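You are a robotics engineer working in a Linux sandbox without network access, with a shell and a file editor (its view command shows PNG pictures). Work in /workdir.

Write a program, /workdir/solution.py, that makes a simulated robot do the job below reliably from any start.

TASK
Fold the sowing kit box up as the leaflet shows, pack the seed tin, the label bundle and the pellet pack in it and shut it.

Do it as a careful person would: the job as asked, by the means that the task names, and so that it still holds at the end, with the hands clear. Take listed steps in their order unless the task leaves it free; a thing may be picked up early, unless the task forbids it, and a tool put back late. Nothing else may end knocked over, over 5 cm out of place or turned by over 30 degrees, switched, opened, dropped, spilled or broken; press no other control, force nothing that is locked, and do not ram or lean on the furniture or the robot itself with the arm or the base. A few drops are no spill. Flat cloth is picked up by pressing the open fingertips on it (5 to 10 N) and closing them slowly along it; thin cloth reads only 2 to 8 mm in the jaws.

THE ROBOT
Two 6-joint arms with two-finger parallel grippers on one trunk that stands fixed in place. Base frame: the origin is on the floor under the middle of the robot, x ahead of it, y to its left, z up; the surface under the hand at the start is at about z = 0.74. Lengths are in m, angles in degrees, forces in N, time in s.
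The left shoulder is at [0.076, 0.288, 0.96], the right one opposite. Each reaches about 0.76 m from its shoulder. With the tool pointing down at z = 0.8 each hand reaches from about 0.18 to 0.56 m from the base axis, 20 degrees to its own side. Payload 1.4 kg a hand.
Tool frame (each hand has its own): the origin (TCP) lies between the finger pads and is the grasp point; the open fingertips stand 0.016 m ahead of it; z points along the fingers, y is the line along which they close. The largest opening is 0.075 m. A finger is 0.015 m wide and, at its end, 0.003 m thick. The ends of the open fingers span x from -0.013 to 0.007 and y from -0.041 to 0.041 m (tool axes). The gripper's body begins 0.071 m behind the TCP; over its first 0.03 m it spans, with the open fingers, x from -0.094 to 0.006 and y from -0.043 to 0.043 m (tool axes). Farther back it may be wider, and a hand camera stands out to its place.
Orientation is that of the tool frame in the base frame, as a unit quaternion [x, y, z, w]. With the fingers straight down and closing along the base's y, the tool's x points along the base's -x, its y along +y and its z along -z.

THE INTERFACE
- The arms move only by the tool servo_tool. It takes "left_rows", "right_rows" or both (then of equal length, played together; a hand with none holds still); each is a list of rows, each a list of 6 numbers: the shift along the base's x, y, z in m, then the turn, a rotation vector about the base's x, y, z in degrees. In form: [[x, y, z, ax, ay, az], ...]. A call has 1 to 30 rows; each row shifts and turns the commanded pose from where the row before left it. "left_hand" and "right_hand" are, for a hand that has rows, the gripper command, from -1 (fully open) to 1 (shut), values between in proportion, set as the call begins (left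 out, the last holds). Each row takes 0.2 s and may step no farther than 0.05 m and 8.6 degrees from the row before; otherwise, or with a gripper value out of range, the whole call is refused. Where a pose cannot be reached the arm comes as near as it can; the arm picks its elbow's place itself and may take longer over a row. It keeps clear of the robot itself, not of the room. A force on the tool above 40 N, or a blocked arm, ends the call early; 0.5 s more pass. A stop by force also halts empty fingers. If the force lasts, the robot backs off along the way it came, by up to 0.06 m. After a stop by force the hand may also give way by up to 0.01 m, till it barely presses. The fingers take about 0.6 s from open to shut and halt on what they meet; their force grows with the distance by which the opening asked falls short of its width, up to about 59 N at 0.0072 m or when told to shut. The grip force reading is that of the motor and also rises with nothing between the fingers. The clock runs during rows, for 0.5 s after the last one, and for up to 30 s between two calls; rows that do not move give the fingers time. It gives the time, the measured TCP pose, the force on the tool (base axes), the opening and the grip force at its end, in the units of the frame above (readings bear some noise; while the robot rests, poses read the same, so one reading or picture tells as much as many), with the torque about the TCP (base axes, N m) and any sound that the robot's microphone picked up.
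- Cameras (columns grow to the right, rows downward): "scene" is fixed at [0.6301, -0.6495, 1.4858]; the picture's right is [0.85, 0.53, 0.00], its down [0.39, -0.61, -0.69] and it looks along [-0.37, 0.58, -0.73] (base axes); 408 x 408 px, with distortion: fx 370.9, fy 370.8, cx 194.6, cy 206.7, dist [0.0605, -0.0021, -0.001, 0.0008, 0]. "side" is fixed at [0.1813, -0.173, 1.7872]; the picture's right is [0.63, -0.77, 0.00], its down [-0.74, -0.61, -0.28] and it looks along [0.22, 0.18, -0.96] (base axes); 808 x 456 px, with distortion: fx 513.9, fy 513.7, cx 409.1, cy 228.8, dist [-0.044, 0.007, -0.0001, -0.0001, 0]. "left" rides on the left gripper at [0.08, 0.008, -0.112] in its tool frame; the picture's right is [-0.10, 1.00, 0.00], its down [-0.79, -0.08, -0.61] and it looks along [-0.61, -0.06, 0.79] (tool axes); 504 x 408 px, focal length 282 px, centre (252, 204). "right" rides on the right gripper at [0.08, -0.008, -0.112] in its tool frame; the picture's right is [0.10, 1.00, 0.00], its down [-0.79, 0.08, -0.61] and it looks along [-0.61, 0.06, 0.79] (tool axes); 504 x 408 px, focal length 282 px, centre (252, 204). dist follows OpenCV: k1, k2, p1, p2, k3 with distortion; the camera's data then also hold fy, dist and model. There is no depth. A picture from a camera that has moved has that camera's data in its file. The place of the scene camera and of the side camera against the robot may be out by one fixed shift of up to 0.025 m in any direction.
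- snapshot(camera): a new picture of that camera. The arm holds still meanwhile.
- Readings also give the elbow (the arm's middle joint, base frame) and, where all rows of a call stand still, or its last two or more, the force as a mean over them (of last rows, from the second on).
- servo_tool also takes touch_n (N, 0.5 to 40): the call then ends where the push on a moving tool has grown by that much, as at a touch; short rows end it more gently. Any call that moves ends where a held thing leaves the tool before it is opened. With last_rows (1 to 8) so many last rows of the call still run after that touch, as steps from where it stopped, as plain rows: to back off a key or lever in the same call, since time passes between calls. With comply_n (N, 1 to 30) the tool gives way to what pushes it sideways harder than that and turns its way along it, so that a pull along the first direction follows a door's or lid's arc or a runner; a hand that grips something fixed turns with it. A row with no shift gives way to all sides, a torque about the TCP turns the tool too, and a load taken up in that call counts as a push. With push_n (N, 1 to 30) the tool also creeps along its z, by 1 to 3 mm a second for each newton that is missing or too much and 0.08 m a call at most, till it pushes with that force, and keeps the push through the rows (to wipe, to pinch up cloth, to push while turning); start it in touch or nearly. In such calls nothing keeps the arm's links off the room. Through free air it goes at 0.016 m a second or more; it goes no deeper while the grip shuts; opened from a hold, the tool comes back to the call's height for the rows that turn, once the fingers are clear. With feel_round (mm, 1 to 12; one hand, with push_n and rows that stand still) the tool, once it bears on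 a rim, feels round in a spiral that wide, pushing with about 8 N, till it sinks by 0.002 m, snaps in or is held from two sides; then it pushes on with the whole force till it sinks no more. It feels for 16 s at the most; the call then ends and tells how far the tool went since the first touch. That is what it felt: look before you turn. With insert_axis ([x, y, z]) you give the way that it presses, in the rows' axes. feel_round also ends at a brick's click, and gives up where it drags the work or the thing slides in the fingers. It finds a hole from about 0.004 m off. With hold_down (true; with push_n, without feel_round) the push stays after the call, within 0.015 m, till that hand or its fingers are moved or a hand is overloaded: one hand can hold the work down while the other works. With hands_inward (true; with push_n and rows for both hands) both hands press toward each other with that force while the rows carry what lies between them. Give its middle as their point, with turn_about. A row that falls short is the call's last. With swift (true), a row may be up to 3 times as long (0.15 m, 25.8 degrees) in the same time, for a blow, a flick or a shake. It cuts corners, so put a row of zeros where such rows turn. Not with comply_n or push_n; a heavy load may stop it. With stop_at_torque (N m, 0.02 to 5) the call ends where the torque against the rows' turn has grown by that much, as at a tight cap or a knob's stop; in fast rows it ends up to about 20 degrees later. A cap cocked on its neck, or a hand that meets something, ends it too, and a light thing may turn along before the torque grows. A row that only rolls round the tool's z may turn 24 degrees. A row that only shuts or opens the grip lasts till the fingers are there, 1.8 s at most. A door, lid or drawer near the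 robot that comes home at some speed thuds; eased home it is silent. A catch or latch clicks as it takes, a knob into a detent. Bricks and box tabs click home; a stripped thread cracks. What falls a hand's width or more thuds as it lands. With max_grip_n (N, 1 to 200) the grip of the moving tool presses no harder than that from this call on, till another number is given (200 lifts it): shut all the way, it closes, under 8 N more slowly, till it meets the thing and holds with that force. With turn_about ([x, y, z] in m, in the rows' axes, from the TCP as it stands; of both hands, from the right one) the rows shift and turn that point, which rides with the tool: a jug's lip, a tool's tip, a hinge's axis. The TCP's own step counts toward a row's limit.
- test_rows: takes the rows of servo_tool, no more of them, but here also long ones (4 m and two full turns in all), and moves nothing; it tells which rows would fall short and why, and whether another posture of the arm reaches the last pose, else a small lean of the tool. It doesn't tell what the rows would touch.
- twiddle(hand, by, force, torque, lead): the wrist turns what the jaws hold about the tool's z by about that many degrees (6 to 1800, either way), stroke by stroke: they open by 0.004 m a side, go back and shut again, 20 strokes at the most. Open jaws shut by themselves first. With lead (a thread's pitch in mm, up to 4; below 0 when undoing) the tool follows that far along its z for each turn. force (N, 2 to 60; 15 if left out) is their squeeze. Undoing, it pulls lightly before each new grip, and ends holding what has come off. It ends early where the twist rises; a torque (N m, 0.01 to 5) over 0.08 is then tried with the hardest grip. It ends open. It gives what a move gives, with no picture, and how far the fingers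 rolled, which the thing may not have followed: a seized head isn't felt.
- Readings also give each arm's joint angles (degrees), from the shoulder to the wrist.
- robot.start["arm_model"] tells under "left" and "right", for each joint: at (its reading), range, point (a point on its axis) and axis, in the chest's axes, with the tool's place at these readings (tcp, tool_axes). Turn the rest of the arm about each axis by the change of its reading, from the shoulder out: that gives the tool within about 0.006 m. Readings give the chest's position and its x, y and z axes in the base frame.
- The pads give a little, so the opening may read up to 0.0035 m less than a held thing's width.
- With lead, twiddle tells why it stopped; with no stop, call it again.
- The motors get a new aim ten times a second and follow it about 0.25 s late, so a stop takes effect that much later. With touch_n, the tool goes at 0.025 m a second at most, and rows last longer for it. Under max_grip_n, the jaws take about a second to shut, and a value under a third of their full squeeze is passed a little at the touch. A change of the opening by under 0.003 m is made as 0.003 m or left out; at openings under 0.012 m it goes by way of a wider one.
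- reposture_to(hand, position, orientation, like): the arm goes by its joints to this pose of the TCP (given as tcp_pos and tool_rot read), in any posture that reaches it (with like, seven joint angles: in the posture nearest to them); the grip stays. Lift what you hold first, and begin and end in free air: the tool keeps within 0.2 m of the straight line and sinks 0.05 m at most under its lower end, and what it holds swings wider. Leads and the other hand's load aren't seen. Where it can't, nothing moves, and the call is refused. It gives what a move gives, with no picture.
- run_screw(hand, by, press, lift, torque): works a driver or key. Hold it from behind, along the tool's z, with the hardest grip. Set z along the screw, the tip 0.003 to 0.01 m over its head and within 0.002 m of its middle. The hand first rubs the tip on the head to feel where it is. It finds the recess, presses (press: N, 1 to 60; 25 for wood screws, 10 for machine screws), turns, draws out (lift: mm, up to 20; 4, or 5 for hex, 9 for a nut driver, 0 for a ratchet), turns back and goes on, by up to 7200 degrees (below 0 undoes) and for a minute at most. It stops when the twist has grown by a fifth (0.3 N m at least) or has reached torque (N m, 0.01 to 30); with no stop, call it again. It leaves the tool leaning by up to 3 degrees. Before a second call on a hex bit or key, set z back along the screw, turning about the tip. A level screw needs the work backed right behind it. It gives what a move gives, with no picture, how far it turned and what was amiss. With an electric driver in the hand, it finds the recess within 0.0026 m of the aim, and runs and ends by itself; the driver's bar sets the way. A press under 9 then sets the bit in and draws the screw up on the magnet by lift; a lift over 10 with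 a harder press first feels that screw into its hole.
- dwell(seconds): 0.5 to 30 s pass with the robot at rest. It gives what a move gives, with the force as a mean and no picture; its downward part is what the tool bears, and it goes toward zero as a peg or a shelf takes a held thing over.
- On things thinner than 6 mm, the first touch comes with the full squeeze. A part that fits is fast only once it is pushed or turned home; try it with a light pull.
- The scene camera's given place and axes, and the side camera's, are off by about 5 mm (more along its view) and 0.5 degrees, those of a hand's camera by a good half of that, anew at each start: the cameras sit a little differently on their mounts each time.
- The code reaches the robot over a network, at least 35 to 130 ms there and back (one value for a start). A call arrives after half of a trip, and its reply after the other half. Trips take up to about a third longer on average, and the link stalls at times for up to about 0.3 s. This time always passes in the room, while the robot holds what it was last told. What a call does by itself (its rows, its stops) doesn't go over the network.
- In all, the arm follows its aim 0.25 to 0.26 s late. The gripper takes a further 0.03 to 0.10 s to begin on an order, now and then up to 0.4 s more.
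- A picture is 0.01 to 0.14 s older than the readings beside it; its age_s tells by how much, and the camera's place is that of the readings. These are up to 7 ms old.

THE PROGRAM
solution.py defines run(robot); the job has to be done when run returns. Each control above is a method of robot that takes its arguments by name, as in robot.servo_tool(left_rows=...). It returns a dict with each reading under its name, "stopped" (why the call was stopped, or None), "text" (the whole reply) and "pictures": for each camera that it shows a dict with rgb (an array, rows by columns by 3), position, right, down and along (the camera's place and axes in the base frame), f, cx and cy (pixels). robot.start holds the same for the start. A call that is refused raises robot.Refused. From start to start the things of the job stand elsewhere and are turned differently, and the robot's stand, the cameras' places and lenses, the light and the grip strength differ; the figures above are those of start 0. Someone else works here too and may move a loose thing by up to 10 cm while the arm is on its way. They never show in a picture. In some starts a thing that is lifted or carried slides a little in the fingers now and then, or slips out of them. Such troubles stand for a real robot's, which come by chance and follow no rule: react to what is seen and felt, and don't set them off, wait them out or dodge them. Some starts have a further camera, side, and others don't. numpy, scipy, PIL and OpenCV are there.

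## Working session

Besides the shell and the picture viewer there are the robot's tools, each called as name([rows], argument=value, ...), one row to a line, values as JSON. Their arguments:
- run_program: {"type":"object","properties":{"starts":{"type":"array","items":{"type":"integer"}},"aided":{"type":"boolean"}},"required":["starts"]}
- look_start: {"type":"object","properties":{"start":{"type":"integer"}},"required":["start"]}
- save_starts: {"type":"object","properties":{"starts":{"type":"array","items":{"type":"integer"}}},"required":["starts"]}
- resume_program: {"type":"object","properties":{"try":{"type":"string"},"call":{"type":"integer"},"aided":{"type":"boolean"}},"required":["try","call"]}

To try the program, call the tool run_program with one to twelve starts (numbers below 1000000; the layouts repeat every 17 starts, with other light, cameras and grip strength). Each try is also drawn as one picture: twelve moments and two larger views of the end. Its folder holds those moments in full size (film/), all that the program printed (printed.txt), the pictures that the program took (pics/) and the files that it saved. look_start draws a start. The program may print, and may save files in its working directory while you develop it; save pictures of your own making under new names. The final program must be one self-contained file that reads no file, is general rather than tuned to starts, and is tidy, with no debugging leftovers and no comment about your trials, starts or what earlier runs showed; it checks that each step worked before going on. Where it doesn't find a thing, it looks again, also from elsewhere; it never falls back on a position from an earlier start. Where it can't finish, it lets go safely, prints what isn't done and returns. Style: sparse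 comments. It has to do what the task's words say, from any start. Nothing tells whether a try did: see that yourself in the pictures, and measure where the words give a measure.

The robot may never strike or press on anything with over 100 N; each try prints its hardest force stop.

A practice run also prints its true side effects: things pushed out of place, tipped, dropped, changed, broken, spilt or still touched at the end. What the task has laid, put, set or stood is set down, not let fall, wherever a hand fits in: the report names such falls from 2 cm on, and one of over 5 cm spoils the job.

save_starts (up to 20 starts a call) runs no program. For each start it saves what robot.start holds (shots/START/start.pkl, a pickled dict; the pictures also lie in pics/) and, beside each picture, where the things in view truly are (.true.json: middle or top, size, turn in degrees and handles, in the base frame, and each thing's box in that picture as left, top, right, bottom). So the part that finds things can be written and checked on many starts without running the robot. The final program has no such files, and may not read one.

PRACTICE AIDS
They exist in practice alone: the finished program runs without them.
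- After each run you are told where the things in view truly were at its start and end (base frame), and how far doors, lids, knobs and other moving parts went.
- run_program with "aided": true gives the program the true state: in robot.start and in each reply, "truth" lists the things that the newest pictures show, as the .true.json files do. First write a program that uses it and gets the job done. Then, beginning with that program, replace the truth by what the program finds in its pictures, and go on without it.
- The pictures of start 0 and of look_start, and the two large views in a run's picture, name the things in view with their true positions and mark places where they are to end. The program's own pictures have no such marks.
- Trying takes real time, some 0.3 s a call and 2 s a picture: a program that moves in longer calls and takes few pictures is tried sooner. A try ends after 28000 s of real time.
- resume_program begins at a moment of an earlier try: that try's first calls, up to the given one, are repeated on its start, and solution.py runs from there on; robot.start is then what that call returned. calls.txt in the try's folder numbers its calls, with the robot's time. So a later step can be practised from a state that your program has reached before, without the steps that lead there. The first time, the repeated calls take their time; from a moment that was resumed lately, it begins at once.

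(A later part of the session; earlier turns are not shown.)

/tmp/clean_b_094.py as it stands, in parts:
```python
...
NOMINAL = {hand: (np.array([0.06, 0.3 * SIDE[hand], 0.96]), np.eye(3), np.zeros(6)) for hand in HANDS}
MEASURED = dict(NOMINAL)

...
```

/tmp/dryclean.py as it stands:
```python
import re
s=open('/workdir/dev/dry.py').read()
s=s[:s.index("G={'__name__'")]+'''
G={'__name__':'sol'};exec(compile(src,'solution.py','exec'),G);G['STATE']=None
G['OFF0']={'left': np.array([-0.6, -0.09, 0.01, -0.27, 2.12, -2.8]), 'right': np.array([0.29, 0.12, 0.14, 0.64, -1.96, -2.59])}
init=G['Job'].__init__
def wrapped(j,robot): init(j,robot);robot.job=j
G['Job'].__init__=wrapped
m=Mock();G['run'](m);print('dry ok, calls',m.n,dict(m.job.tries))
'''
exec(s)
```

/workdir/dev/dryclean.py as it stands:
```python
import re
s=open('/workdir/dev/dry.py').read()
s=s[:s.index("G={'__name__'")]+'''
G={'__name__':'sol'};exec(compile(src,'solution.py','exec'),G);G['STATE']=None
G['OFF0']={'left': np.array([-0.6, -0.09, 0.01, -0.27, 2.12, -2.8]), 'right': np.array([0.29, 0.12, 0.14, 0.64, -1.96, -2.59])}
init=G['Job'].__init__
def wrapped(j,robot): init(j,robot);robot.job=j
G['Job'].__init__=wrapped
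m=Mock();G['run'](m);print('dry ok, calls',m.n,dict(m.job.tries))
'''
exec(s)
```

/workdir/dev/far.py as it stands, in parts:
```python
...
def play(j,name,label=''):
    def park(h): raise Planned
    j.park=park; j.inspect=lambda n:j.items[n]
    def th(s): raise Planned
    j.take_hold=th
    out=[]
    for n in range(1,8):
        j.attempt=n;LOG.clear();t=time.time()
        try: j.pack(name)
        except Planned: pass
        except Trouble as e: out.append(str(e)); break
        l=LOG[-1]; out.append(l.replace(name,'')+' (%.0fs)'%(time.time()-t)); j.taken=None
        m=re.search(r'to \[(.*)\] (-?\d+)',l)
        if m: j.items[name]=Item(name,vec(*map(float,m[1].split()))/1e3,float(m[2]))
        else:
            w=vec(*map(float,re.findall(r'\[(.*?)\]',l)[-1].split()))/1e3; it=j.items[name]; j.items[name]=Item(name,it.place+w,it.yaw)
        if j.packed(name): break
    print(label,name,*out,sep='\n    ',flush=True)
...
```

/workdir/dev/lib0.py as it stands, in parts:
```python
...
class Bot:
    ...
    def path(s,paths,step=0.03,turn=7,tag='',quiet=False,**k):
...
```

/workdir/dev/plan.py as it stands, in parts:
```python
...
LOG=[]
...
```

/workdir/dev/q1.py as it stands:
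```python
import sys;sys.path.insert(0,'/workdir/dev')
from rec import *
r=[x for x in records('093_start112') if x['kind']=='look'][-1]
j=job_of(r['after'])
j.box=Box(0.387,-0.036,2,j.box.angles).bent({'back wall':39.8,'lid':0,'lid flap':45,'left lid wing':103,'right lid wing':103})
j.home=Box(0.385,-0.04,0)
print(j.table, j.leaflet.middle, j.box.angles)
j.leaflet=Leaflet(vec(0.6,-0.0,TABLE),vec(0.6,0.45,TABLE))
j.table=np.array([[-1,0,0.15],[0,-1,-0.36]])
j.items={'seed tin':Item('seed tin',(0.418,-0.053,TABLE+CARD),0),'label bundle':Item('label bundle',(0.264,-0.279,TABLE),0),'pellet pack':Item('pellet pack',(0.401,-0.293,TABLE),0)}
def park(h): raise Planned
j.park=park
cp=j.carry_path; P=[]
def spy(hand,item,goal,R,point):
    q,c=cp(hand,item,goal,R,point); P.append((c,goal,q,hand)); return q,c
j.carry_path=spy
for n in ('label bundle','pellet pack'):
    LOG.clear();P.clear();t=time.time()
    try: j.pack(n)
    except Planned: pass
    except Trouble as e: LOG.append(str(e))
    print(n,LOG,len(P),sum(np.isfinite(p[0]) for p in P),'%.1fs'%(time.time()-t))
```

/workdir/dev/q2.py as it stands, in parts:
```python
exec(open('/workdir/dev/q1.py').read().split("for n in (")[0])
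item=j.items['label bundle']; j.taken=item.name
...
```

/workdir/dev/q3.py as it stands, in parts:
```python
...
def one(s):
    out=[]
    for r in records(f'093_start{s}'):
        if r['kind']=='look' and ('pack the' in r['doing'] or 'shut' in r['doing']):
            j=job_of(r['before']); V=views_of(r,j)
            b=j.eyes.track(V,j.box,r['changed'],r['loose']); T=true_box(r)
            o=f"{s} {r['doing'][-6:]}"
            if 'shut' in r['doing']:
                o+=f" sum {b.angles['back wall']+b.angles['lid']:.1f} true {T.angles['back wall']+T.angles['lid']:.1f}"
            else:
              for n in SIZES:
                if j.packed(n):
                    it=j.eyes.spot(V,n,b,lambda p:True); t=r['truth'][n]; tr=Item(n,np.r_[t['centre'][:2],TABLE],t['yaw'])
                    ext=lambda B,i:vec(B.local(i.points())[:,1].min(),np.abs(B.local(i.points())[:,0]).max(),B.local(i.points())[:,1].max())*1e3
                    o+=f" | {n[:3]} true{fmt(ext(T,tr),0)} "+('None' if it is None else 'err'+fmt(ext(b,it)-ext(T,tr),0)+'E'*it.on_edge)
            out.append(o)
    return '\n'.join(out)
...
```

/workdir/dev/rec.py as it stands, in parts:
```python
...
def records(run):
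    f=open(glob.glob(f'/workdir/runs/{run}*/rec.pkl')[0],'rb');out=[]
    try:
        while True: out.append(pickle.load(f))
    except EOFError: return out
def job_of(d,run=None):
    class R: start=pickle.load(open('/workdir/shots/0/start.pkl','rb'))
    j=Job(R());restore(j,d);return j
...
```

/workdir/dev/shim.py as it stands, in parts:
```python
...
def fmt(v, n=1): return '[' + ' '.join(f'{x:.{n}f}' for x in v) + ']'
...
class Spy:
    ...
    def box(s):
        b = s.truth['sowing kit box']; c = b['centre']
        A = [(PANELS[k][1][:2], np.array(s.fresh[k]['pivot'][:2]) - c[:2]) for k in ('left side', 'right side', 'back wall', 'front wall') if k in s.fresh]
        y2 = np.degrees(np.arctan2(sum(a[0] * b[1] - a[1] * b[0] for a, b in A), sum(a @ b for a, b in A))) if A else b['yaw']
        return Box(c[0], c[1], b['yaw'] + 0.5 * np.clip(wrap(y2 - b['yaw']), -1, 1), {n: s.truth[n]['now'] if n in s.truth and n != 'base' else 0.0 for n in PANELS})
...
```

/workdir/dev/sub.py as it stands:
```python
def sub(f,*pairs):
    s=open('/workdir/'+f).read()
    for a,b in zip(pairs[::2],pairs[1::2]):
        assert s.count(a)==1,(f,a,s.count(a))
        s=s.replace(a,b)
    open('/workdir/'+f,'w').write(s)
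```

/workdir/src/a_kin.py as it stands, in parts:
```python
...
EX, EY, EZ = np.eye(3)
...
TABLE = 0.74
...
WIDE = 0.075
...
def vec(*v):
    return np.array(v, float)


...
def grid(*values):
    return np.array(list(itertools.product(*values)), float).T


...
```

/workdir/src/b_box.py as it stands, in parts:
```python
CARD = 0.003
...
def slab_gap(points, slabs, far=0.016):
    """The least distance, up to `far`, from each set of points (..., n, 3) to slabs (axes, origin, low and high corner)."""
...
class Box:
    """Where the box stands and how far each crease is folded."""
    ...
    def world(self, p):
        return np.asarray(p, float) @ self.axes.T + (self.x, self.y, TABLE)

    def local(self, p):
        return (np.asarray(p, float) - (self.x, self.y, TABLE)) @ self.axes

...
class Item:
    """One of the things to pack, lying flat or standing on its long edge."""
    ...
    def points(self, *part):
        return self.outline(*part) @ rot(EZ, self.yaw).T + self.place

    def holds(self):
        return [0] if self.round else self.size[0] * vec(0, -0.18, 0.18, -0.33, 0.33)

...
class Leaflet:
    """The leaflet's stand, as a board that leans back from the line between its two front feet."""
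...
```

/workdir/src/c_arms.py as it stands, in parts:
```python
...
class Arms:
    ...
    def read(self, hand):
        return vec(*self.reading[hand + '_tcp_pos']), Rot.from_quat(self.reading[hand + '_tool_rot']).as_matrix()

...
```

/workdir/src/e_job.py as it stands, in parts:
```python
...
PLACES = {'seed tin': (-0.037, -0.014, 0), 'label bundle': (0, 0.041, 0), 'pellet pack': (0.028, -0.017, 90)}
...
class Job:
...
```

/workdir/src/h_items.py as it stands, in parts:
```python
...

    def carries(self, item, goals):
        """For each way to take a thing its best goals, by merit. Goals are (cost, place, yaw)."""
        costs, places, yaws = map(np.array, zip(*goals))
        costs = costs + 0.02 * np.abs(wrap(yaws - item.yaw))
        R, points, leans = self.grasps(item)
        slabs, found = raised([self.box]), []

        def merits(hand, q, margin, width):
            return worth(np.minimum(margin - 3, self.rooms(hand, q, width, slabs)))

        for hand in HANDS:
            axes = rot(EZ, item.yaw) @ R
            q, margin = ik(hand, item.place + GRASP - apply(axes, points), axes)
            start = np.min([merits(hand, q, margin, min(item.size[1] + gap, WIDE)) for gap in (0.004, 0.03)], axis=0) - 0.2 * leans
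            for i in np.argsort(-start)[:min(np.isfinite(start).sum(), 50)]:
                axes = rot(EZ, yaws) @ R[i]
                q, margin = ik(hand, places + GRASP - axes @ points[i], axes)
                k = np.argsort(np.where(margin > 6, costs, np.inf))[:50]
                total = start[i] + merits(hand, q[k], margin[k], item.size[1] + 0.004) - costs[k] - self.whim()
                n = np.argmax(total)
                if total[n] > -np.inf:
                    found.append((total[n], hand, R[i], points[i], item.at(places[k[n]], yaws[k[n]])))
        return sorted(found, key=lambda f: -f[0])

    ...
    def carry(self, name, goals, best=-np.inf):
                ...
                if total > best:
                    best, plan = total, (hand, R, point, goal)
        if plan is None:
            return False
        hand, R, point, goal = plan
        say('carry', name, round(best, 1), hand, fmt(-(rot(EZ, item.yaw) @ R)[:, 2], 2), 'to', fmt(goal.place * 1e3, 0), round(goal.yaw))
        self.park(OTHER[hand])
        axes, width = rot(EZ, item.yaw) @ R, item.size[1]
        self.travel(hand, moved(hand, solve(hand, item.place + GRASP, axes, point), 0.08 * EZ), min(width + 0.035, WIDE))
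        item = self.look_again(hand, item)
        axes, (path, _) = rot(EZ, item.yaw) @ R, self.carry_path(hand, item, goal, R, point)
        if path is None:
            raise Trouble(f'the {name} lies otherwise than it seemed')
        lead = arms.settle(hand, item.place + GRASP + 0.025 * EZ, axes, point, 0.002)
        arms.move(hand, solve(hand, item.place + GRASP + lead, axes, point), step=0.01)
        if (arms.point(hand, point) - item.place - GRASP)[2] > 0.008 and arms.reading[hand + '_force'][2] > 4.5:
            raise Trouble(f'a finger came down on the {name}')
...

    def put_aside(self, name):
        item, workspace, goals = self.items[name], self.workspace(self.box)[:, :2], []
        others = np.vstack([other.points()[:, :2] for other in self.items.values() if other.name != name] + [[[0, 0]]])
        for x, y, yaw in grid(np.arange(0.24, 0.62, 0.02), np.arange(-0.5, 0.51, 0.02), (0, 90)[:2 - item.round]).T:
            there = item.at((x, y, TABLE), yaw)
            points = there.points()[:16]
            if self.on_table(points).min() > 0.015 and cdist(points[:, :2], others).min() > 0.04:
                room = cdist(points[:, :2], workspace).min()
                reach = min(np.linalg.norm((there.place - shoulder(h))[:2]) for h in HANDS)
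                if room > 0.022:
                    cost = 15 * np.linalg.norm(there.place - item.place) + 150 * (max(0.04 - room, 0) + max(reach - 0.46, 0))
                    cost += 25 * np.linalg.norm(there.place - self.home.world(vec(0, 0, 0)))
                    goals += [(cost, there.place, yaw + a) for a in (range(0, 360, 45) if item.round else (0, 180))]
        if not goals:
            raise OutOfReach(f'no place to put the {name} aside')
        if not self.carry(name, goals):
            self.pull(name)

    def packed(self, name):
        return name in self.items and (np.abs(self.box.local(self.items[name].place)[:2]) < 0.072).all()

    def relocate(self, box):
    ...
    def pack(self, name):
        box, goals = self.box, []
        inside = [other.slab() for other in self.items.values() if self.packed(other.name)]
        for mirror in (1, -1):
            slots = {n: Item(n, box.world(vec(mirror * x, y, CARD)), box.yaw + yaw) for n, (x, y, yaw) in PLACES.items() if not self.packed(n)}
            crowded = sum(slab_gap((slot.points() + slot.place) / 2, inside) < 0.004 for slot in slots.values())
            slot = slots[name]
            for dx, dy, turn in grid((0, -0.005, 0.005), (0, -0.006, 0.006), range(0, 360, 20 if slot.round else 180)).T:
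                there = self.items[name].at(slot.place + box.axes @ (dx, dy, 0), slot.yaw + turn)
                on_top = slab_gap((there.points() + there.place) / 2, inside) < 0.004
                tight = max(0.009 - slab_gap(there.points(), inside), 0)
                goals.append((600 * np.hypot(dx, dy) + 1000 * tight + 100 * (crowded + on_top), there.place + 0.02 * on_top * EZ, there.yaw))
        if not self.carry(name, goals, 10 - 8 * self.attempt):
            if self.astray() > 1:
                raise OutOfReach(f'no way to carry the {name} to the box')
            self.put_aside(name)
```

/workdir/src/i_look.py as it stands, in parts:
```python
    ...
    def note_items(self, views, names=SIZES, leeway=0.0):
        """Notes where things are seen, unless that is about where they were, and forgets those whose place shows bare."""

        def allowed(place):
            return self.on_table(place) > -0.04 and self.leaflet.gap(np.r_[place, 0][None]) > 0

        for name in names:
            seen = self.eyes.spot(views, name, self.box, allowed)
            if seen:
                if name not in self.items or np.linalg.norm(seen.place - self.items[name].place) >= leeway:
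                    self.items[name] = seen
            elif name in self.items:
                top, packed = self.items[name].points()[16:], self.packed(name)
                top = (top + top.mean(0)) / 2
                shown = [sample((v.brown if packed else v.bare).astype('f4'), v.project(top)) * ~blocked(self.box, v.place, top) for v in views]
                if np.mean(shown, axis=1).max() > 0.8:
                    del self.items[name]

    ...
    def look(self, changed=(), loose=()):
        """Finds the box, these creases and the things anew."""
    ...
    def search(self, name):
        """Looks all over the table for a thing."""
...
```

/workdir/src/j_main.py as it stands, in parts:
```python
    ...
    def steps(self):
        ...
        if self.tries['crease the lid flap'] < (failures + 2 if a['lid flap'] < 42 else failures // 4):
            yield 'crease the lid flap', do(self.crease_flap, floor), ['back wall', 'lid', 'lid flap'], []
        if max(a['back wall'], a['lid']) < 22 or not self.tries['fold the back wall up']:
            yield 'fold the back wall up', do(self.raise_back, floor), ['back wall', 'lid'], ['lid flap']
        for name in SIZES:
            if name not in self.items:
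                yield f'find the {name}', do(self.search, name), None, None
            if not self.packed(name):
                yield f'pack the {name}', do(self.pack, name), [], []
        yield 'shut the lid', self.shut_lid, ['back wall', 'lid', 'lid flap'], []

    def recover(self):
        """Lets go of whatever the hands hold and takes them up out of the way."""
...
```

```bash
cd /workdir; for s in 109 111 116; do grep -n "carry pellet\|^LOOK" runs/093_start$s/out.txt | tail -4 | cut -c1-150; done
python - <<'E'
import sys;sys.path.insert(0,'dev')
from sub import sub
sub('src/h_items.py',
"for gap in (0.004, 0.03)], axis=0)", "for gap in (0.004, self.slack(item) - 0.005)], axis=0)",
"0.08 * EZ), min(width + 0.035, WIDE))", "0.08 * EZ), min(width + self.slack(item), WIDE))",
'''    def carries(self, item, goals):''', '''    def slack(self, item):
        """How much wider than a thing the jaws open to take it."""
        return 0.013 if self.holds(item) else 0.035

    def carries(self, item, goals):''',
'''    def put_aside(self, name):
        item, workspace, goals = self.items[name], self.workspace(self.box)[:, :2], []
''', '''    def put_aside(self, name, onward=None):
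        """Clears a thing out of the blank's way or, with goals in the box, lays it where it can be taken on to them."""
        item, goals = self.items[name], []
        tray = self.box.world(grid(np.arange(-0.12, 0.13, 0.02), np.arange(-0.12, 0.3, 0.02), [0]).T)
        workspace = (tray if onward else self.workspace(self.box))[:, :2]
''',
'''                    goals += [(cost, there.place, yaw + a) for a in (range(0, 360, 45) if item.round else (0, 180))]
        if not goals:
''', '''                    spots.append((cost, there))
        if onward:
            spots = sorted((s for s in spots if np.linalg.norm(s[1].place - item.place) > 0.03), key=lambda s: s[0])[:200:2]
            spots = itertools.islice((s for s in spots if any(way[0] > 18 - 4 * self.attempt for way in self.carries(s[1], onward))), 12)
        goals = [(cost, there.place, there.yaw + a) for cost, there in spots for a in (range(0, 360, 45) if item.round else (0, 180))]
        if not goals:
''',
"        item, goals = self.items[name], []\n        tray", "        item, spots = self.items[name], []\n        tray",
'''    def packed(self, name):
        return name in self.items and (np.abs(self.box.local(self.items[name].place)[:2]) < 0.072).all()
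''', '''    def holds(self, item):
        return (np.abs(self.box.local(item.place)[:2]) < 0.072).all()

    def packed(self, name):
        return name in self.items and self.holds(self.items[name])

    def from_flap(self, item):
        """How far a thing in the box lies from where the lid's flap comes down."""
        return self.box.local(item.points())[:, 1].min() + 0.061 if self.holds(item) else np.inf
''',
"for other in self.items.values() if self.packed(other.name)]\n        for mirror", "for other in self.items.values() if self.holds(other) and other.name != name]\n        for mirror",
"in PLACES.items() if not self.packed(n)}", "in PLACES.items() if n == name or not self.packed(n)}",
"                tight = max(0.009 - slab_gap(there.points(), inside), 0)\n", "                tight = max(0.009 - slab_gap(there.points(), inside), 0) + max(0.009 - self.from_flap(there), 0)\n",
"            self.put_aside(name)\n", "            self.put_aside(name, goals)\n")
sub('src/i_look.py', "if name not in self.items or np.linalg.norm(seen.place - self.items[name].place) >= leeway:",
"if name not in self.items or np.linalg.norm(seen.place - self.items[name].place) >= leeway or self.from_flap(seen) < 0:")
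sub('src/j_main.py', """                yield f'pack the {name}', do(self.pack, name), [], []
""", """                yield f'pack the {name}', do(self.pack, name), [], []
            if self.from_flap(self.items[name]) < 0 and self.tries[f'move the {name} clear of the flap'] < 3:
                yield f'move the {name} clear of the flap', do(self.pack, name), [], []
""")
E
sed -i 's/self\.holds(/self.within(/g; s/def holds(self, item)/def within(self, item)/' src/h_items.py; grep -n "holds(\|within(" src/h_items.py | cut -c1-140
cat > dev/q4.py <<'E'
exec(open('/workdir/dev/q1.py').read().split("for n in (")[0].replace("print(j.table","(j.table"))
def go(n):
    LOG.clear();P.clear();t=time.time()
    try: j.pack(n)
    except Planned: pass
    except Trouble as e: LOG.append(str(e))
    print(n,LOG,len(P),sum(np.isfinite(p[0]) for p in P),'%.1fs'%(time.time()-t))
    m=re.search(r'to \[(.*)\] (-?\d+)',LOG[-1])
    if m: g=vec(*map(float,m[1].split()))/1e3; j.items[n]=Item(n,g,float(m[2])); print('   local',fmt(j.box.local(g)*1e3,0))
for n in ('label bundle','label bundle','pellet pack'): go(n)
j.box=Box(0.382,0.057,178,j.box.angles); j.home=Box(0.385,0.06,180); j.leaflet=Leaflet(vec(0.58,-0.05,TABLE),vec(0.58,0.4,TABLE))
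j.items={'seed tin':Item('seed tin',(0.345,0.068,TABLE+CARD),0),'label bundle':Item('label bundle',(0.37,0.016,TABLE+CARD),178),'pellet pack':Item('pellet pack',(0.403,0.087,TABLE+CARD),88)}
print([j.from_flap(i) for i in j.items.values()]); go('pellet pack')
E
python dev/q4.py; ls dev/*.sh mk* 2>/dev/null; grep -l STATE_BYTES dev/*.py *.py *.sh 2>/dev/null
```

```text
1285:LOOK #920 t1617 cpu1.1 box 383 -36 0.1 err -1.7 7.4 0.3 FW=90 WT=78 IW=100 BW=38 L=-0(+3) LF=58(+3) LS=92(-4) LFE=90 LBE=93(+2) LLW=103 RS=92?(+2
1287:carry pellet pack 22.4 right [-0.00 -0.00 1.00] to [406 -59 743] 270
1312:LOOK #945 t1660 cpu1.1 box 383 -36 0.0 err -1.9 6.7 0.2 FW=90 WT=78 IW=100 BW=38? L=-0(+3) LF=58(+3) LS=92(-4) LFE=90 LBE=93(+2) LLW=103 RS=92(+2
1373:LOOK #989 t1719 cpu2.8 box 381 -28 0.3 err 1.7 0.5 -0.4 FW=90 WT=78 IW=100 BW=88 L=95(-3) LF=85(+27) LS=92(-4) LFE=90 LBE=90(+5) LLW=103(-11) RS=
1098:LOOK #790 t1446 cpu1.1 box 390 -39 1.8 err 1.4 0.6 0.5 FW=90 WT=77(+3) IW=102(-2) BW=39?(-2) L=0(+2) LF=58(+3) LS=92(-4) LFE=90 LBE=91(+5) LLW=10
1100:carry pellet pack 28.1 right [-0.00 -0.00 1.00] to [414 -62 743] 92
1127:LOOK #817 t1493 cpu1.1 box 390 -39 1.8 err 1.5 1.0 0.6 FW=90 WT=77(+3) IW=102(-2) BW=39?(-2) L=0(+2) LF=58(+3) LS=92(-4) LFE=90 LBE=91(+5) LLW=10
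1185:LOOK #859 t1550 cpu3.1 box 386 -51 0.7 err 1.4 0.8 -0.2 FW=90 WT=77(+3) IW=102(-2) BW=89 L=94(-7) LF=86(-6) LS=92(-4) LFE=90 LBE=92(+4) LLW=101(-
1213:LOOK #885 t1637 cpu1.2 box 386 -36 -1.4 err 1.1 0.1 0.3 FW=89 WT=88(-8) IW=91(+9) BW=42(-4) L=0(+4) LF=55(+4) LS=92(-2) LFE=90 LBE=101 LLW=102(-7
1215:carry pellet pack 27.0 right [-0.00 -0.00 1.00] to [408 -59 743] 269
1242:LOOK #912 t1682 cpu1.1 box 386 -37 -1.5 err 1.1 -0.7 0.2 FW=89 WT=88(-8) IW=91(+9) BW=42?(-4) L=0(+4) LF=55(+4) LS=92(-2) LFE=90 LBE=101 LLW=102(
1298:LOOK #953 t1738 cpu3.1 box 386 -36 -1.7 err 1.2 -0.4 -0.6 FW=89 WT=88(-8) IW=91(+9) BW=88 L=95(-7) LF=85(-5) LS=92(-2) LFE=90 LBE=95(+7) LLW=102(
11:        return 0.013 if self.within(item) else 0.035
142:        for hand, along, bearing, past in itertools.product(HANDS, item.holds(), (0, -30, 30, -60, 60), (0.013, 0.007, -0.006)):
201:    def within(self, item):
205:        return name in self.items and self.within(self.items[name])
209:        return self.box.local(item.points())[:, 1].min() + 0.061 if self.within(item) else np.inf
220:        inside = [other.slab() for other in self.items.values() if self.within(other) and other.name != name]
label bundle ['carry label bundle 29.8 right [0.26 -0.00 0.97] to [320 -220 740] 0'] 1 1 0.5s
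   local [-73 -182 0]
label bundle ['carry label bundle 27.4 right [-0.00 -0.00 1.00] to [386 -1 743] 2'] 1 1 0.1s
   local [0 35 3]
pellet pack ['carry pellet pack 29.1 right [-0.00 -0.00 1.00] to [360 -54 743] 92'] 1 1 0.1s
   local [-28 -17 3]
[np.float64(0.02481412536477645), np.float64(0.09239381786821294), np.float64(-0.004714614241325424)]
pellet pack ['carry pellet pack 35.2 left [-0.00 -0.00 1.00] to [411 73 743] 448'] 1 1 0.1s
   local [-28 -17 3]
mk
dev/plan.py
dev/shim.py
dev/shim_old.py
```

```bash
cd /workdir; cat mk; sed -n 1300,1316p runs/093_start109/out.txt | cut -c1-170; sed -n 938,947p runs/093_start109/calls.txt
```

```text
#!/bin/bash
# mk 'python options' [start|-] [run:call ...]
export OMP_NUM_THREADS=1 OPENBLAS_NUM_THREADS=1
cd /workdir; python - "${@:3}" > /tmp/state.py <<'P'
import sys,glob,pickle,zlib
B=[]
for a in sys.argv[1:]:
    run,n=a.split(':'); b=None
    f=open(glob.glob(f'runs/{run}*/states.pkl')[0],'rb')
    try:
        while True:
            d=pickle.load(f)
            if d['n']==int(n): b=d
    except EOFError: pass
    assert b; B.append(b)
print('\nSTATE_BYTES =',repr(zlib.compress(pickle.dumps(B)) if B else None))
P
cat src/*.py /tmp/state.py dev/shim.py > solution.py
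if [ -f "$1" ]; then cat "$1" >> solution.py; else echo "$1" >> solution.py; fi
if [ "$2" != "-" ]; then python dev/dry.py ${2:-0}; else python -m py_compile solution.py; fi
#932 R[25 -17 70] w44 f[-2 -2 0] 
#933 R[25 -18 70] w44 f[-1 -0 0] 
#934 R[23 -18 67] w44 f[-2 -1 0] 
#935 R[23 -16 17] w44 f[-0 0 1] 
#936 R[24 -16 15] w44 f[0 -1 -0] 
#937 R[22 -18 12] w44 f[-1 -1 -1] 
#938 R[21 -18 7] w44 f[-1 -1 -3] 
#939 R[20 -18 4] w53 f[1 2 -2] 
#940 R[20 -18 4] w53 f[1 1 -2] 
#941 R[23 -16 83] w53 f[-0 0 1] 
#942 R[-64 -41 296] w0 f[0 -1 -0]  box 385 -43 -0.1
#944 L[-88 231 270] w0 f[-1 -1 0]  box 385 -43 -0.2
LOOK #945 t1660 cpu1.1 box 383 -36 0.0 err -1.9 6.7 0.2 FW=90 WT=78 IW=100 BW=38? L=-0(+3) LF=58(+3) LS=92(-4) LFE=90 LBE=93(+2) LLW=103 RS=92(+2) RFE=90 RBE=94? RLW=103(
STEP shut the lid 1
shut left 1 0 right [-0.00 -0.79 0.62] [-1.00 0.00 -0.00]
#946 L[-25 434 247] w0 f[0 1 1]  box 385 -43 -0.1
#947 R[4 -101 82] w0 f[1 0 -0]  box 385 -43 -0.2
938 1647.9 s servo_tool
939 1649.5 s servo_tool
940 1650.3 s servo_tool
941 1652.1 s servo_tool
942 1656.9 s servo_tool
943 1656.9 s snapshot
944 1660.0 s servo_tool
945 1660.0 s snapshot
946 1664.1 s servo_tool
947 1666.9 s servo_tool
```

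```bash
cd /workdir; cat > /tmp/opt.py <<'E'
OPT.update(trust=False)
class D(DevJob):
    def survey(j):
        j.doing = 'pack the pellet pack'; j.tries['fold the back wall up'] = 1; j.look([], [])
    def from_flap(j, item): return Job.from_flap(j, item) - 0.003
DevJob = D
E
./mk /tmp/opt.py - 093_start109:941
```

```text
(no output)
```

resume_program(try="093_start109", call=941, aided=true)

```text
start 109: the program ran to its end; ended at 1762 s after 73 calls; force stops 1, the hardest at 40 N; side effects: none; picture: runs/107_start109/film.png
truly, at the start (base frame, m): sowing kit box middle [0.413, 0.3, 0.741], turned 27.0 degrees; seed tin middle [0.537, -0.134, 0.75], turned -30.0 degrees; sowing kit box inside top [0.412, 0.302, 0.743], turned 27.0 degrees; label bundle middle [0.623, -0.007, 0.749], turned 121.0 degrees; pellet pack middle [0.453, 0.057, 0.75], turned -16.0 degrees; sowing kit box left side middle [0.319, 0.252, 0.741], turned to -0.0 degrees (shut 90.0, open 0.0); sowing kit box left front ear middle [0.365, 0.161, 0.741], turned to -0.0 degrees (shut 90.0, open 0.0); sowing kit box left back ear middle [0.274, 0.342, 0.741], turned to 0.0 degrees (shut 90.0, open 0.0); sowing kit box front wall middle [0.459, 0.21, 0.741], turned to -0.0 degrees (shut 90.0, open 0.0); sowing kit box back wall middle [0.367, 0.39, 0.741], turned to -0.0 degrees (shut 90.0, open 0.0); sowing kit box wall top middle [0.471, 0.186, 0.741], turned to -0.0 degrees (shut 90.0, open 0.0); sowing kit box inner wall middle [0.483, 0.162, 0.741], turned to 0.0 degrees (shut 90.0, open 0.0); sowing kit box right side middle [0.507, 0.348, 0.741], turned to 0.0 degrees (shut 90.0, open 0.0); sowing kit box left lid wing middle [0.238, 0.435, 0.741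], turned to 0.0 degrees (shut 90.0, open 0.0); sowing kit box right front ear middle [0.553, 0.257, 0.741], turned to -0.0 degrees (shut 90.0, open 0.0); sowing kit box lid middle [0.324, 0.475, 0.741], turned to -0.0 degrees (shut 90.0, open 0.0)
truly, at the end (base frame, m): sowing kit box middle [0.381, -0.026, 0.741], turned 1.0 degrees; seed tin middle [0.343, -0.043, 0.753], turned -58.0 degrees; sowing kit box inside top [0.381, -0.024, 0.743], turned 1.0 degrees; label bundle middle [0.37, 0.017, 0.752], turned -179.0 degrees; pellet pack middle [0.402, -0.038, 0.753], turned 91.0 degrees; sowing kit box wall top middle [0.382, -0.1, 0.79], turned to 78.5 degrees (shut 90.0, open 0.0); sowing kit box front wall middle [0.382, -0.103, 0.766], turned to 89.5 degrees (shut 90.0, open 0.0); sowing kit box left front ear middle [0.33, -0.1, 0.765], turned to 89.6 degrees (shut 90.0, open 0.0); sowing kit box inner wall middle [0.382, -0.096, 0.767], turned to 100.4 degrees (shut 90.0, open 0.0); sowing kit box right front ear middle [0.433, -0.099, 0.765], turned to 89.6 degrees (shut 90.0, open 0.0); sowing kit box lid flap middle [0.382, -0.091, 0.764], turned to 85.0 degrees (shut 90.0, open 0.0); sowing kit box back wall middle [0.38, 0.051, 0.766], turned to 87.8 degrees (shut 90.0, open 0.0); sowing kit box left back ear middle [0.326, 0.045, 0.765], turned to 93.0 degrees (shut 90.0, open 0.0); sowing kit box lid middle [0.381, -0.019, 0.786], turned to 94.7 degrees (shut 90.0, open 0.0); sowing kit box right back ear middle [0.434, 0.046, 0.765], turned to 92.8 degrees (shut 90.0, open 0.0); sowing kit box left side middle [0.3, -0.027, 0.766], turned to 91.5 degrees (shut 90.0, open 0.0)
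truly, parts that move: sowing kit box left side turns from 90 (shut) to 0 (open) degrees: -0 at the start, -0 to 161.8 on the way, 91.5 at the end; sowing kit box left front ear turns from 90 (shut) to 0 (open) degrees: -0 at the start, -75.9 to 156.5 on the way, 89.6 at the end; sowing kit box left back ear turns from 90 (shut) to 0 (open) degrees: 0 at the start, -76.3 to 159.9 on the way, 93 at the end; sowing kit box front wall turns from 90 (shut) to 0 (open) degrees: -0 at the start, -7.8 to 90.9 on the way, 89.5 at the end; sowing kit box back wall turns from 90 (shut) to 0 (open) degrees: -0 at the start, -1.2 to 90.7 on the way, 87.8 at the end; sowing kit box wall top turns from 90 (shut) to 0 (open) degrees: -0 at the start, -0.7 to 97.4 on the way, 78.5 at the end; sowing kit box inner wall turns from 90 (shut) to 0 (open) degrees: 0 at the start, 0 to 110.4 on the way, 100.4 at the end; sowing kit box right side turns from 90 (shut) to 0 (open) degrees: 0 at the start, 0 to 160.9 on the way, 91.5 at the end
```

```bash
cd /workdir; python dev/build.py; grep -v "^#" runs/107_start109/out.txt | cut -c1-130; grep "stopped" runs/107_start109/out.txt | cut -c1-200 | head -3; for b in 106 094 090 089 088 087 086 085 084 083 082 081 080; do for d in runs/${b}_start*; do [ -d $d ] && echo -n "$b:$(stat -c %y $d/solution.py | cut -c12-16)-$(stat -c %y $d/calls.txt | cut -c12-16)/$(wc -l < $d/calls.txt) "; done; echo; done; timeout 25 python dev/dryclean.py 0 | tail -2
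```

```text
2250 lines, longest 199
LOOK #945 t1660 cpu1.1 box 383 -37 0.0 err -2.0 6.5 0.2 FW=90 WT=78 IW=100 BW=38? L=-0(+3) LF=58(+3) LS=92(-4) LFE=90 LBE=93(+2) L
STEP move the pellet pack clear of the flap 1
carry pellet pack 19.8 right [-0.00 -0.00 1.00] to [406 -48 743] 90
HOVER #949 t1669 cpu0.1 box 383 -37 0.0 err -2.0 6.5 0.2 FW=90 WT=78 IW=100 BW=38 L=-0?(+3) LF=58?(+3) LS=92(-4) LFE=90 LBE=93(+2)
  held 44.1
LOOK #969 t1697 cpu1.2 box 383 -36 0.0 err -2.4 6.9 0.2 FW=90 WT=78 IW=100 BW=38? L=-0(+3) LF=58(+3) LS=92(-4) LFE=90 LBE=93(+2) L
STEP shut the lid 1
shut left 1 0 right [-0.00 -0.79 0.62] [-1.00 0.00 -0.00]
      err 0 0 [3 2 2] slid [1 1 0] ff [0.0 -1.0 0.0] felt [2.7 -5.6 -1.3]
      err 4 5 [-15 7 3] slid [-16 13 0] ff [0.0 -1.4 0.0] felt [2.7 -4.9 -0.6]
      err 9 7 [12 -9 1] slid [-17 12 0] ff [-0.0 -2.0 0.0] felt [3.1 -5.7 -0.6]
      err 11 10 [5 -2 1] slid [-20 13 0] ff [-0.0 -2.2 0.0] felt [3.4 -6.0 -0.7]
      err 14 15 [-1 2 -3] slid [-22 14 0] ff [0.0 -2.5 0.0] felt [2.7 -5.5 -0.5]
      err 19 19 [6 -2 -1] slid [-19 14 0] ff [-0.0 -3.1 -0.3] felt [2.0 -5.4 -0.7]
      err 23 23 [3 0 -3] slid [-15 14 0] ff [0.0 -3.5 -0.6] felt [2.2 -6.6 -0.9]
      err 27 26 [-4 -4 -0] slid [-15 13 0] ff [0.0 -4.0 -0.9] felt [1.9 -8.5 -1.6]
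      err 30 30 [-3 -0 0] slid [-15 13 0] ff [-0.0 -4.3 -1.2] felt [1.7 -9.1 -1.6]
      err 39 40 [-1 2 2] slid [-13 14 0] ff [-0.0 -4.5 -1.9] felt [0.9 -7.4 -2.2]
  lid held -49 0.2
      err 0 0 [-4 1 -1] slid [-12 16 0] ff [0.0 0.4 -0.8] felt [-0.7 0.3 -0.7]
      err 17 19 [-3 2 3] slid [-11 18 0] ff [0.0 2.2 -2.5] felt [-1.3 1.5 -1.2]
      err 36 38 [0 -1 1] slid [-11 18 0] ff [0.0 3.9 -2.0] felt [-0.9 3.6 -0.9]
LOOK #1012 t1755 cpu2.6 box 382 -26 0.4 err 0.8 0.4 -0.4 FW=90 WT=78 IW=100 BW=88 L=95(-8) LF=85(+26) LS=92(-4) LFE=90 LBE=93(+2) 
DONE
106:21:50-00:00/909 106:21:49-00:00/941 106:21:49-00:00/868 106:21:49-00:00/835 106:21:49-00:00/873 106:21:50-00:00/1115 106:21:49-00:00/889 106:21:49-00:00/1099 106:21:49-00:00/871 106:21:50-00:00/853 106:21:50-00:00/904 106:21:49-00:00/850 
094:19:32-00:00/801 094:19:31-00:00/855 094:19:31-00:00/916 094:19:32-00:00/846 094:19:32-00:00/840 094:19:31-00:00/870 094:19:31-00:00/856 094:19:32-00:00/1020 094:19:33-00:00/875 094:19:33-00:00/964 094:19:32-00:00/896 094:19:32-00:00/1947 
090:17:20-00:00/1165 090:17:19-00:00/908 090:17:20-00:00/891 090:17:20-00:00/1461 090:17:20-00:00/864 090:17:20-00:00/954 090:17:19-00:00/1003 090:17:20-00:00/343 090:17:20-00:00/966 090:17:19-00:00/838 090:17:19-00:00/1044 090:17:20-00:00/864 
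089:16:43-00:00/797 089:16:43-00:00/824 089:16:43-00:00/830 089:16:43-00:00/926 089:16:43-00:00/1054 089:16:43-00:00/1173 089:16:43-00:00/841 089:16:43-00:00/991 089:16:43-00:00/845 089:16:43-00:00/896 089:16:43-00:00/895 089:16:43-00:00/863 
088:16:39-00:00/1118 
087:16:12-00:00/1125 
086:15:17-00:00/858 086:15:18-00:00/1117 086:15:18-00:00/906 086:15:18-00:00/874 086:15:17-00:00/1083 086:15:17-00:00/1305 086:15:18-00:00/957 086:15:18-00:00/231 086:15:17-00:00/875 086:15:18-00:00/921 086:15:18-00:00/860 086:15:18-00:00/878 
085:14:35-00:00/192 085:14:36-00:00/703 085:14:36-00:00/374 085:14:36-00:00/454 085:14:35-00:00/254 085:14:36-00:00/852 085:14:35-00:00/965 085:14:36-00:00/477 085:14:35-00:00/849 085:14:36-00:00/874 085:14:36-00:00/367 085:14:36-00:00/994 
084:14:16-00:00/669 
083:14:12-00:00/666 
082:13:55-00:00/544 
081:12:59-00:00/761 081:12:58-00:00/743 081:12:58-00:00/1010 081:12:59-00:00/1022 081:12:59-00:00/818 081:12:59-00:00/885 081:12:58-00:00/1280 081:12:59-00:00/947 081:12:58-00:00/754 
080:11:55-00:00/1089 
```

```bash
cd /workdir; export OMP_NUM_THREADS=1 OPENBLAS_NUM_THREADS=1; cat dev/plan.py | head -20; cat > dev/q5.py <<'E'
import sys;sys.path.insert(0,'/workdir/dev')
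from rec import *
import re as _re
old={}
exec(compile(open('/tmp/clean_b_094.py').read(),'old','exec'),old)
old['MEASURED']=MEASURED
same=diff=0
for s in range(107,119):
    seen=set()
    for r in records(f'093_start{s}'):
        if r['kind']=='hover' and r['doing'] not in seen:
            seen.add(r['doing']); res=[]
            for version in (0,1):
                j=job_of(r['before']); name=r['name']; P=[]
                def park(h): raise Planned
                j.park=park; cp=j.carry_path
                def spy(hand,item,goal,R,point,cp=cp,P=P):
                    q,c=cp(hand,item,goal,R,point); P.append(c); return q,c
                j.carry_path=spy; LOG.clear()
                if not version:
                    j.put_aside=lambda n,j=j: old['Job'].put_aside(j,n); j.pack=lambda n,j=j: old['Job'].pack(j,n)
                try: (j.pack if 'pack the' in r['doing'] else j.put_aside)(name)
                except Planned: pass
                except Trouble as e: LOG.append(str(e))
                m=_re.search(r'to \[(.*)\] (-?\d+)',LOG[-1]) if LOG else None
                res.append((LOG[-1] if LOG else 'none', m and fmt(j.box.local(vec(*map(float,m[1].split()))/1e3)[:2]*1e3,0)))
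            if res[0]==res[1]: same+=1
            else: diff+=1; print(s,r['doing'],res,flush=True)
print('same',same,'different',diff)
E
(timeout 280 python dev/dryclean.py 0 > /tmp/dry.txt 2>&1 &) ; timeout 240 python dev/q5.py; cat /tmp/dry.txt
```

```text
"""Offline planning helpers: exec the sources with a fake robot."""
import glob,pickle,sys,time
import numpy as np
G={'__name__':'sol','MOCK':True,'STATE_BYTES':None}
src=''.join(open(f).read() for f in sorted(glob.glob('/workdir/src/*.py')))+open('/workdir/dev/shim.py').read()
exec(compile(src,'src','exec'),G);globals().update({k:v for k,v in G.items() if not k.startswith('__')})
LOG=[]
G['say']=lambda *a:LOG.append(' '.join(map(str,a)))
class Planned(Exception): pass
def planner(box,leaflet=((0.616,-0.056),(0.530,0.362)),edge=0.15):
    class R: start=pickle.load(open('/workdir/shots/0/start.pkl','rb'))
    job=Job(R());job.box=box;job.leaflet=Leaflet(vec(*leaflet[0],TABLE),vec(*leaflet[1],TABLE))
    job.table=np.array([[-1,0,edge],[1,0,-1.],[0,1,-1],[0,-1,-1]])
    def stop(*a,**k): raise Planned
    job.take_hold=job.let_go=job.park=stop
    pair=job.pair
    def spy(*a,**k):
        r=pair(*a,**k);LOG.append(f'score {r[2]:.1f}');return r
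    job.pair=spy
    return job
108 pack the seed tin [('carry seed tin -9.7 right [-0.72 -0.18 0.67] to [520 -340 740] 0', '[139 -288]'), ('carry seed tin -8.4 right [-0.72 -0.18 0.67] to [520 -240 740] 315', '[140 -188]')]
109 pack the label bundle [('carry label bundle -7.6 left [-0.39 0.63 0.67] to [480 340 740] 180', '[97 376]'), ('carry label bundle -13.5 left [-0.39 0.63 0.67] to [360 -200 740] 180', '[-23 -164]')]
109 pack the pellet pack [('carry pellet pack 22.4 right [-0.00 -0.00 1.00] to [406 -59 743] 270', '[23 -23]'), ('carry pellet pack 20.1 right [-0.00 -0.00 1.00] to [406 -53 743] 270', '[23 -17]')]
111 pack the pellet pack [('carry pellet pack 28.1 right [-0.00 -0.00 1.00] to [414 -62 743] 92', '[23 -23]'), ('carry pellet pack 27.8 right [-0.00 -0.00 1.00] to [414 -56 743] 92', '[23 -17]')]
112 pack the label bundle [('carry label bundle -6.9 left [-0.47 0.58 0.67] to [500 340 740] 180', '[82 383]'), ('carry label bundle -5.5 left [-0.47 0.58 0.67] to [480 300 740] 180', '[62 343]')]
114 pack the pellet pack [('carry pellet pack 7.6 right [-0.58 0.27 0.77] to [520 -300 740] 180', '[138 -264]'), ('carry pellet pack 9.8 right [-0.58 0.27 0.77] to [520 -220 740] 180', '[138 -184]')]
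115 pack the label bundle [('carry label bundle 0.9 right [-0.32 -0.67 0.67] to [420 -280 740] 180', '[-10 -235]'), ('carry label bundle 3.4 right [-0.32 -0.67 0.67] to [440 -220 740] 180', '[11 -175]')]
116 pack the label bundle [('carry label bundle 15.1 left [0.00 0.26 0.97] to [460 380 740] 90', '[64 418]'), ('carry label bundle -4.9 left [0.01 0.64 0.77] to [360 -200 740] 180', '[-22 -164]')]
116 pack the pellet pack [('carry pellet pack 27.0 right [-0.00 -0.00 1.00] to [408 -59 743] 269', '[23 -23]'), ('carry pellet pack 24.1 right [-0.00 -0.00 1.00] to [409 -53 743] 269', '[23 -17]')]
same 53 different 9
```

```bash
cd /workdir; export OMP_NUM_THREADS=1 OPENBLAS_NUM_THREADS=1; cat /tmp/dry.txt; pkill -f dryclean; python - <<'E'
import sys;sys.path.insert(0,'dev')
from sub import sub
sub('src/h_items.py', "            self.put_aside(name, goals)\n", "            self.put_aside(name, goals if self.attempt > 2 else None)\n")
E
python dev/build.py; diff /tmp/clean_b_094.py solution.py
sed -i "s/^for n in ('label bundle','label bundle','pellet pack'): go(n)/for j.attempt in (1,2,3,4): go('label bundle')\nj.attempt=1; go('pellet pack')/" dev/q4.py
(timeout 330 python dev/dryclean.py 0 > /tmp/dry.txt 2>&1 &) ; timeout 100 python dev/q4.py; timeout 200 python dev/q5.py; for i in $(seq 40); do [ -s /tmp/dry.txt ] && break; sleep 5; done; cat /tmp/dry.txt
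```

```text
2250 lines, longest 199
1768a1769,1772
>     def slack(self, item):
>         """How much wider than a thing the jaws open to take it."""
>         return 0.013 if self.within(item) else 0.035
> 
1782c1786
<             start = np.min([merits(hand, q, margin, min(item.size[1] + gap, WIDE)) for gap in (0.004, 0.03)], axis=0) - 0.2 * leans
---
>             start = np.min([merits(hand, q, margin, min(item.size[1] + gap, WIDE)) for gap in (0.004, self.slack(item) - 0.005)], axis=0) - 0.2 * leans
1843c1847
<         self.travel(hand, moved(hand, solve(hand, item.place + GRASP, axes, point), 0.08 * EZ), min(width + 0.035, WIDE))
---
>         self.travel(hand, moved(hand, solve(hand, item.place + GRASP, axes, point), 0.08 * EZ), min(width + self.slack(item), WIDE))
1929,1930c1933,1937
<     def put_aside(self, name):
<         item, workspace, goals = self.items[name], self.workspace(self.box)[:, :2], []
---
>     def put_aside(self, name, onward=None):
>         """Clears a thing out of the blank's way or, with goals in the box, lays it where it can be taken on to them."""
>         item, spots = self.items[name], []
>         tray = self.box.world(grid(np.arange(-0.12, 0.13, 0.02), np.arange(-0.12, 0.3, 0.02), [0]).T)
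>         workspace = (tray if onward else self.workspace(self.box))[:, :2]
1941c1948,1952
<                     goals += [(cost, there.place, yaw + a) for a in (range(0, 360, 45) if item.round else (0, 180))]
---
>                     spots.append((cost, there))
>         if onward:
>             spots = sorted((s for s in spots if np.linalg.norm(s[1].place - item.place) > 0.03), key=lambda s: s[0])[:200:2]
>             spots = itertools.islice((s for s in spots if any(way[0] > 18 - 4 * self.attempt for way in self.carries(s[1], onward))), 12)
>         goals = [(cost, there.place, there.yaw + a) for cost, there in spots for a in (range(0, 360, 45) if item.round else (0, 180))]
1946a1958,1960
>     def within(self, item):
>         return (np.abs(self.box.local(item.place)[:2]) < 0.072).all()
> 
1948c1962,1966
<         return name in self.items and (np.abs(self.box.local(self.items[name].place)[:2]) < 0.072).all()
---
>         return name in self.items and self.within(self.items[name])
> 
>     def from_flap(self, item):
>         """How far a thing in the box lies from where the lid's flap comes down."""
>         return self.box.local(item.points())[:, 1].min() + 0.061 if self.within(item) else np.inf
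1959c1977
<         inside = [other.slab() for other in self.items.values() if self.packed(other.name)]
---
>         inside = [other.slab() for other in self.items.values() if self.within(other) and other.name != name]
1961c1979
<             slots = {n: Item(n, box.world(vec(mirror * x, y, CARD)), box.yaw + yaw) for n, (x, y, yaw) in PLACES.items() if not self.packed(n)}
---
>             slots = {n: Item(n, box.world(vec(mirror * x, y, CARD)), box.yaw + yaw) for n, (x, y, yaw) in PLACES.items() if n == name or not self.packed(n)}
1967c1985
<                 tight = max(0.009 - slab_gap(there.points(), inside), 0)
---
>                 tight = max(0.009 - slab_gap(there.points(), inside), 0) + max(0.009 - self.from_flap(there), 0)
1972c1990
<             self.put_aside(name)
---
>             self.put_aside(name, goals if self.attempt > 2 else None)
1995c2013
<                 if name not in self.items or np.linalg.norm(seen.place - self.items[name].place) >= leeway:
---
>                 if name not in self.items or np.linalg.norm(seen.place - self.items[name].place) >= leeway or self.from_flap(seen) < 0:
2160a2179,2180
>             if self.from_flap(self.items[name]) < 0 and self.tries[f'move the {name} clear of the flap'] < 3:
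>                 yield f'move the {name} clear of the flap', do(self.pack, name), [], []
label bundle ['carry label bundle 29.1 right [0.26 -0.00 0.97] to [260 -280 740] 0'] 1 1 0.6s
   local [-135 -239 0]
label bundle ['carry label bundle 26.8 right [0.26 -0.00 0.97] to [260 -280 740] 0'] 1 1 0.6s
   local [-135 -239 0]
label bundle ['carry label bundle 23.9 right [0.26 -0.00 0.97] to [320 -220 740] 0'] 1 1 0.5s
   local [-73 -182 0]
label bundle ['carry label bundle 27.1 right [-0.00 -0.00 1.00] to [386 -1 743] 2'] 1 1 0.1s
   local [0 35 3]
pellet pack ['carry pellet pack 29.1 right [-0.00 -0.00 1.00] to [360 -54 743] 92'] 1 1 0.1s
   local [-28 -17 3]
[np.float64(0.02481412536477645), np.float64(0.09239381786821294), np.float64(-0.004714614241325424)]
pellet pack ['carry pellet pack 35.2 left [-0.00 -0.00 1.00] to [411 73 743] 448'] 1 1 0.1s
   local [-28 -17 3]
109 pack the pellet pack [('carry pellet pack 22.4 right [-0.00 -0.00 1.00] to [406 -59 743] 270', '[23 -23]'), ('carry pellet pack 20.1 right [-0.00 -0.00 1.00] to [406 -53 743] 270', '[23 -17]')]
111 pack the pellet pack [('carry pellet pack 28.1 right [-0.00 -0.00 1.00] to [414 -62 743] 92', '[23 -23]'), ('carry pellet pack 27.8 right [-0.00 -0.00 1.00] to [414 -56 743] 92', '[23 -17]')]
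116 pack the pellet pack [('carry pellet pack 27.0 right [-0.00 -0.00 1.00] to [408 -59 743] 269', '[23 -23]'), ('carry pellet pack 24.1 right [-0.00 -0.00 1.00] to [409 -53 743] 269', '[23 -17]')]
same 59 different 3
Not done: could not slide the box within reach (every try failed), nor what follows it.
dry ok, calls 1028 {'put the label bundle aside': 1, 'slide the box within reach': 31, 'measure the blank': 1, 'lift the left side': 1, ('left side', 'right', 1): 1, 'lift the right side': 1, ('right side', 'right', -1): 1, 'fold the left side up': 1, 'fold the right side up': 1, 'lift the inner wall': 1, ('inner wall', 'right', -1): 1, 'turn the left front ear in': 1, ('left front ear', 'right', np.float64(270.0)): 0, 'turn the right front ear in': 1, ('right front ear', 'right', np.float64(270.0)): 0, 'turn the left back ear in': 1, ('left back ear', 'left', np.float64(60.0)): 0, 'turn the right back ear in': 1, ('right back ear', 'left', np.float64(300.0)): 0, 'fold the front wall up': 1, 'push the left side upright': 1, ('left side', 'right', np.float64(90.0)): 0, 'push the right side upright': 1, ('right side', 'right', np.float64(300.0)): 0, 'roll the front wall over the ears': 1, 'click the tabs home': 4, 'lift the left lid wing': 1, ('left lid wing', 'left', -1): 1}
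```

```bash
cd /workdir; python -m py_compile solution.py && python -c "
import ast;t=ast.parse(open('solution.py').read());print([n.name for n in t.body if isinstance(n,ast.FunctionDef)][-1])"; grep -n "open(\|truth\|say(\|pickle\|np.load\|imwrite\|STATE" solution.py; grep -n "^import\|^from" solution.py; wc -l solution.py
```

```text
run
1:import collections
2:import contextlib
3:import functools
4:import itertools
5:import re
7:import cv2
8:import numpy as np
9:from scipy.spatial import ConvexHull
10:from scipy.spatial.distance import cdist
11:from scipy.spatial.transform import Rotation as Rot
2249 solution.py
```

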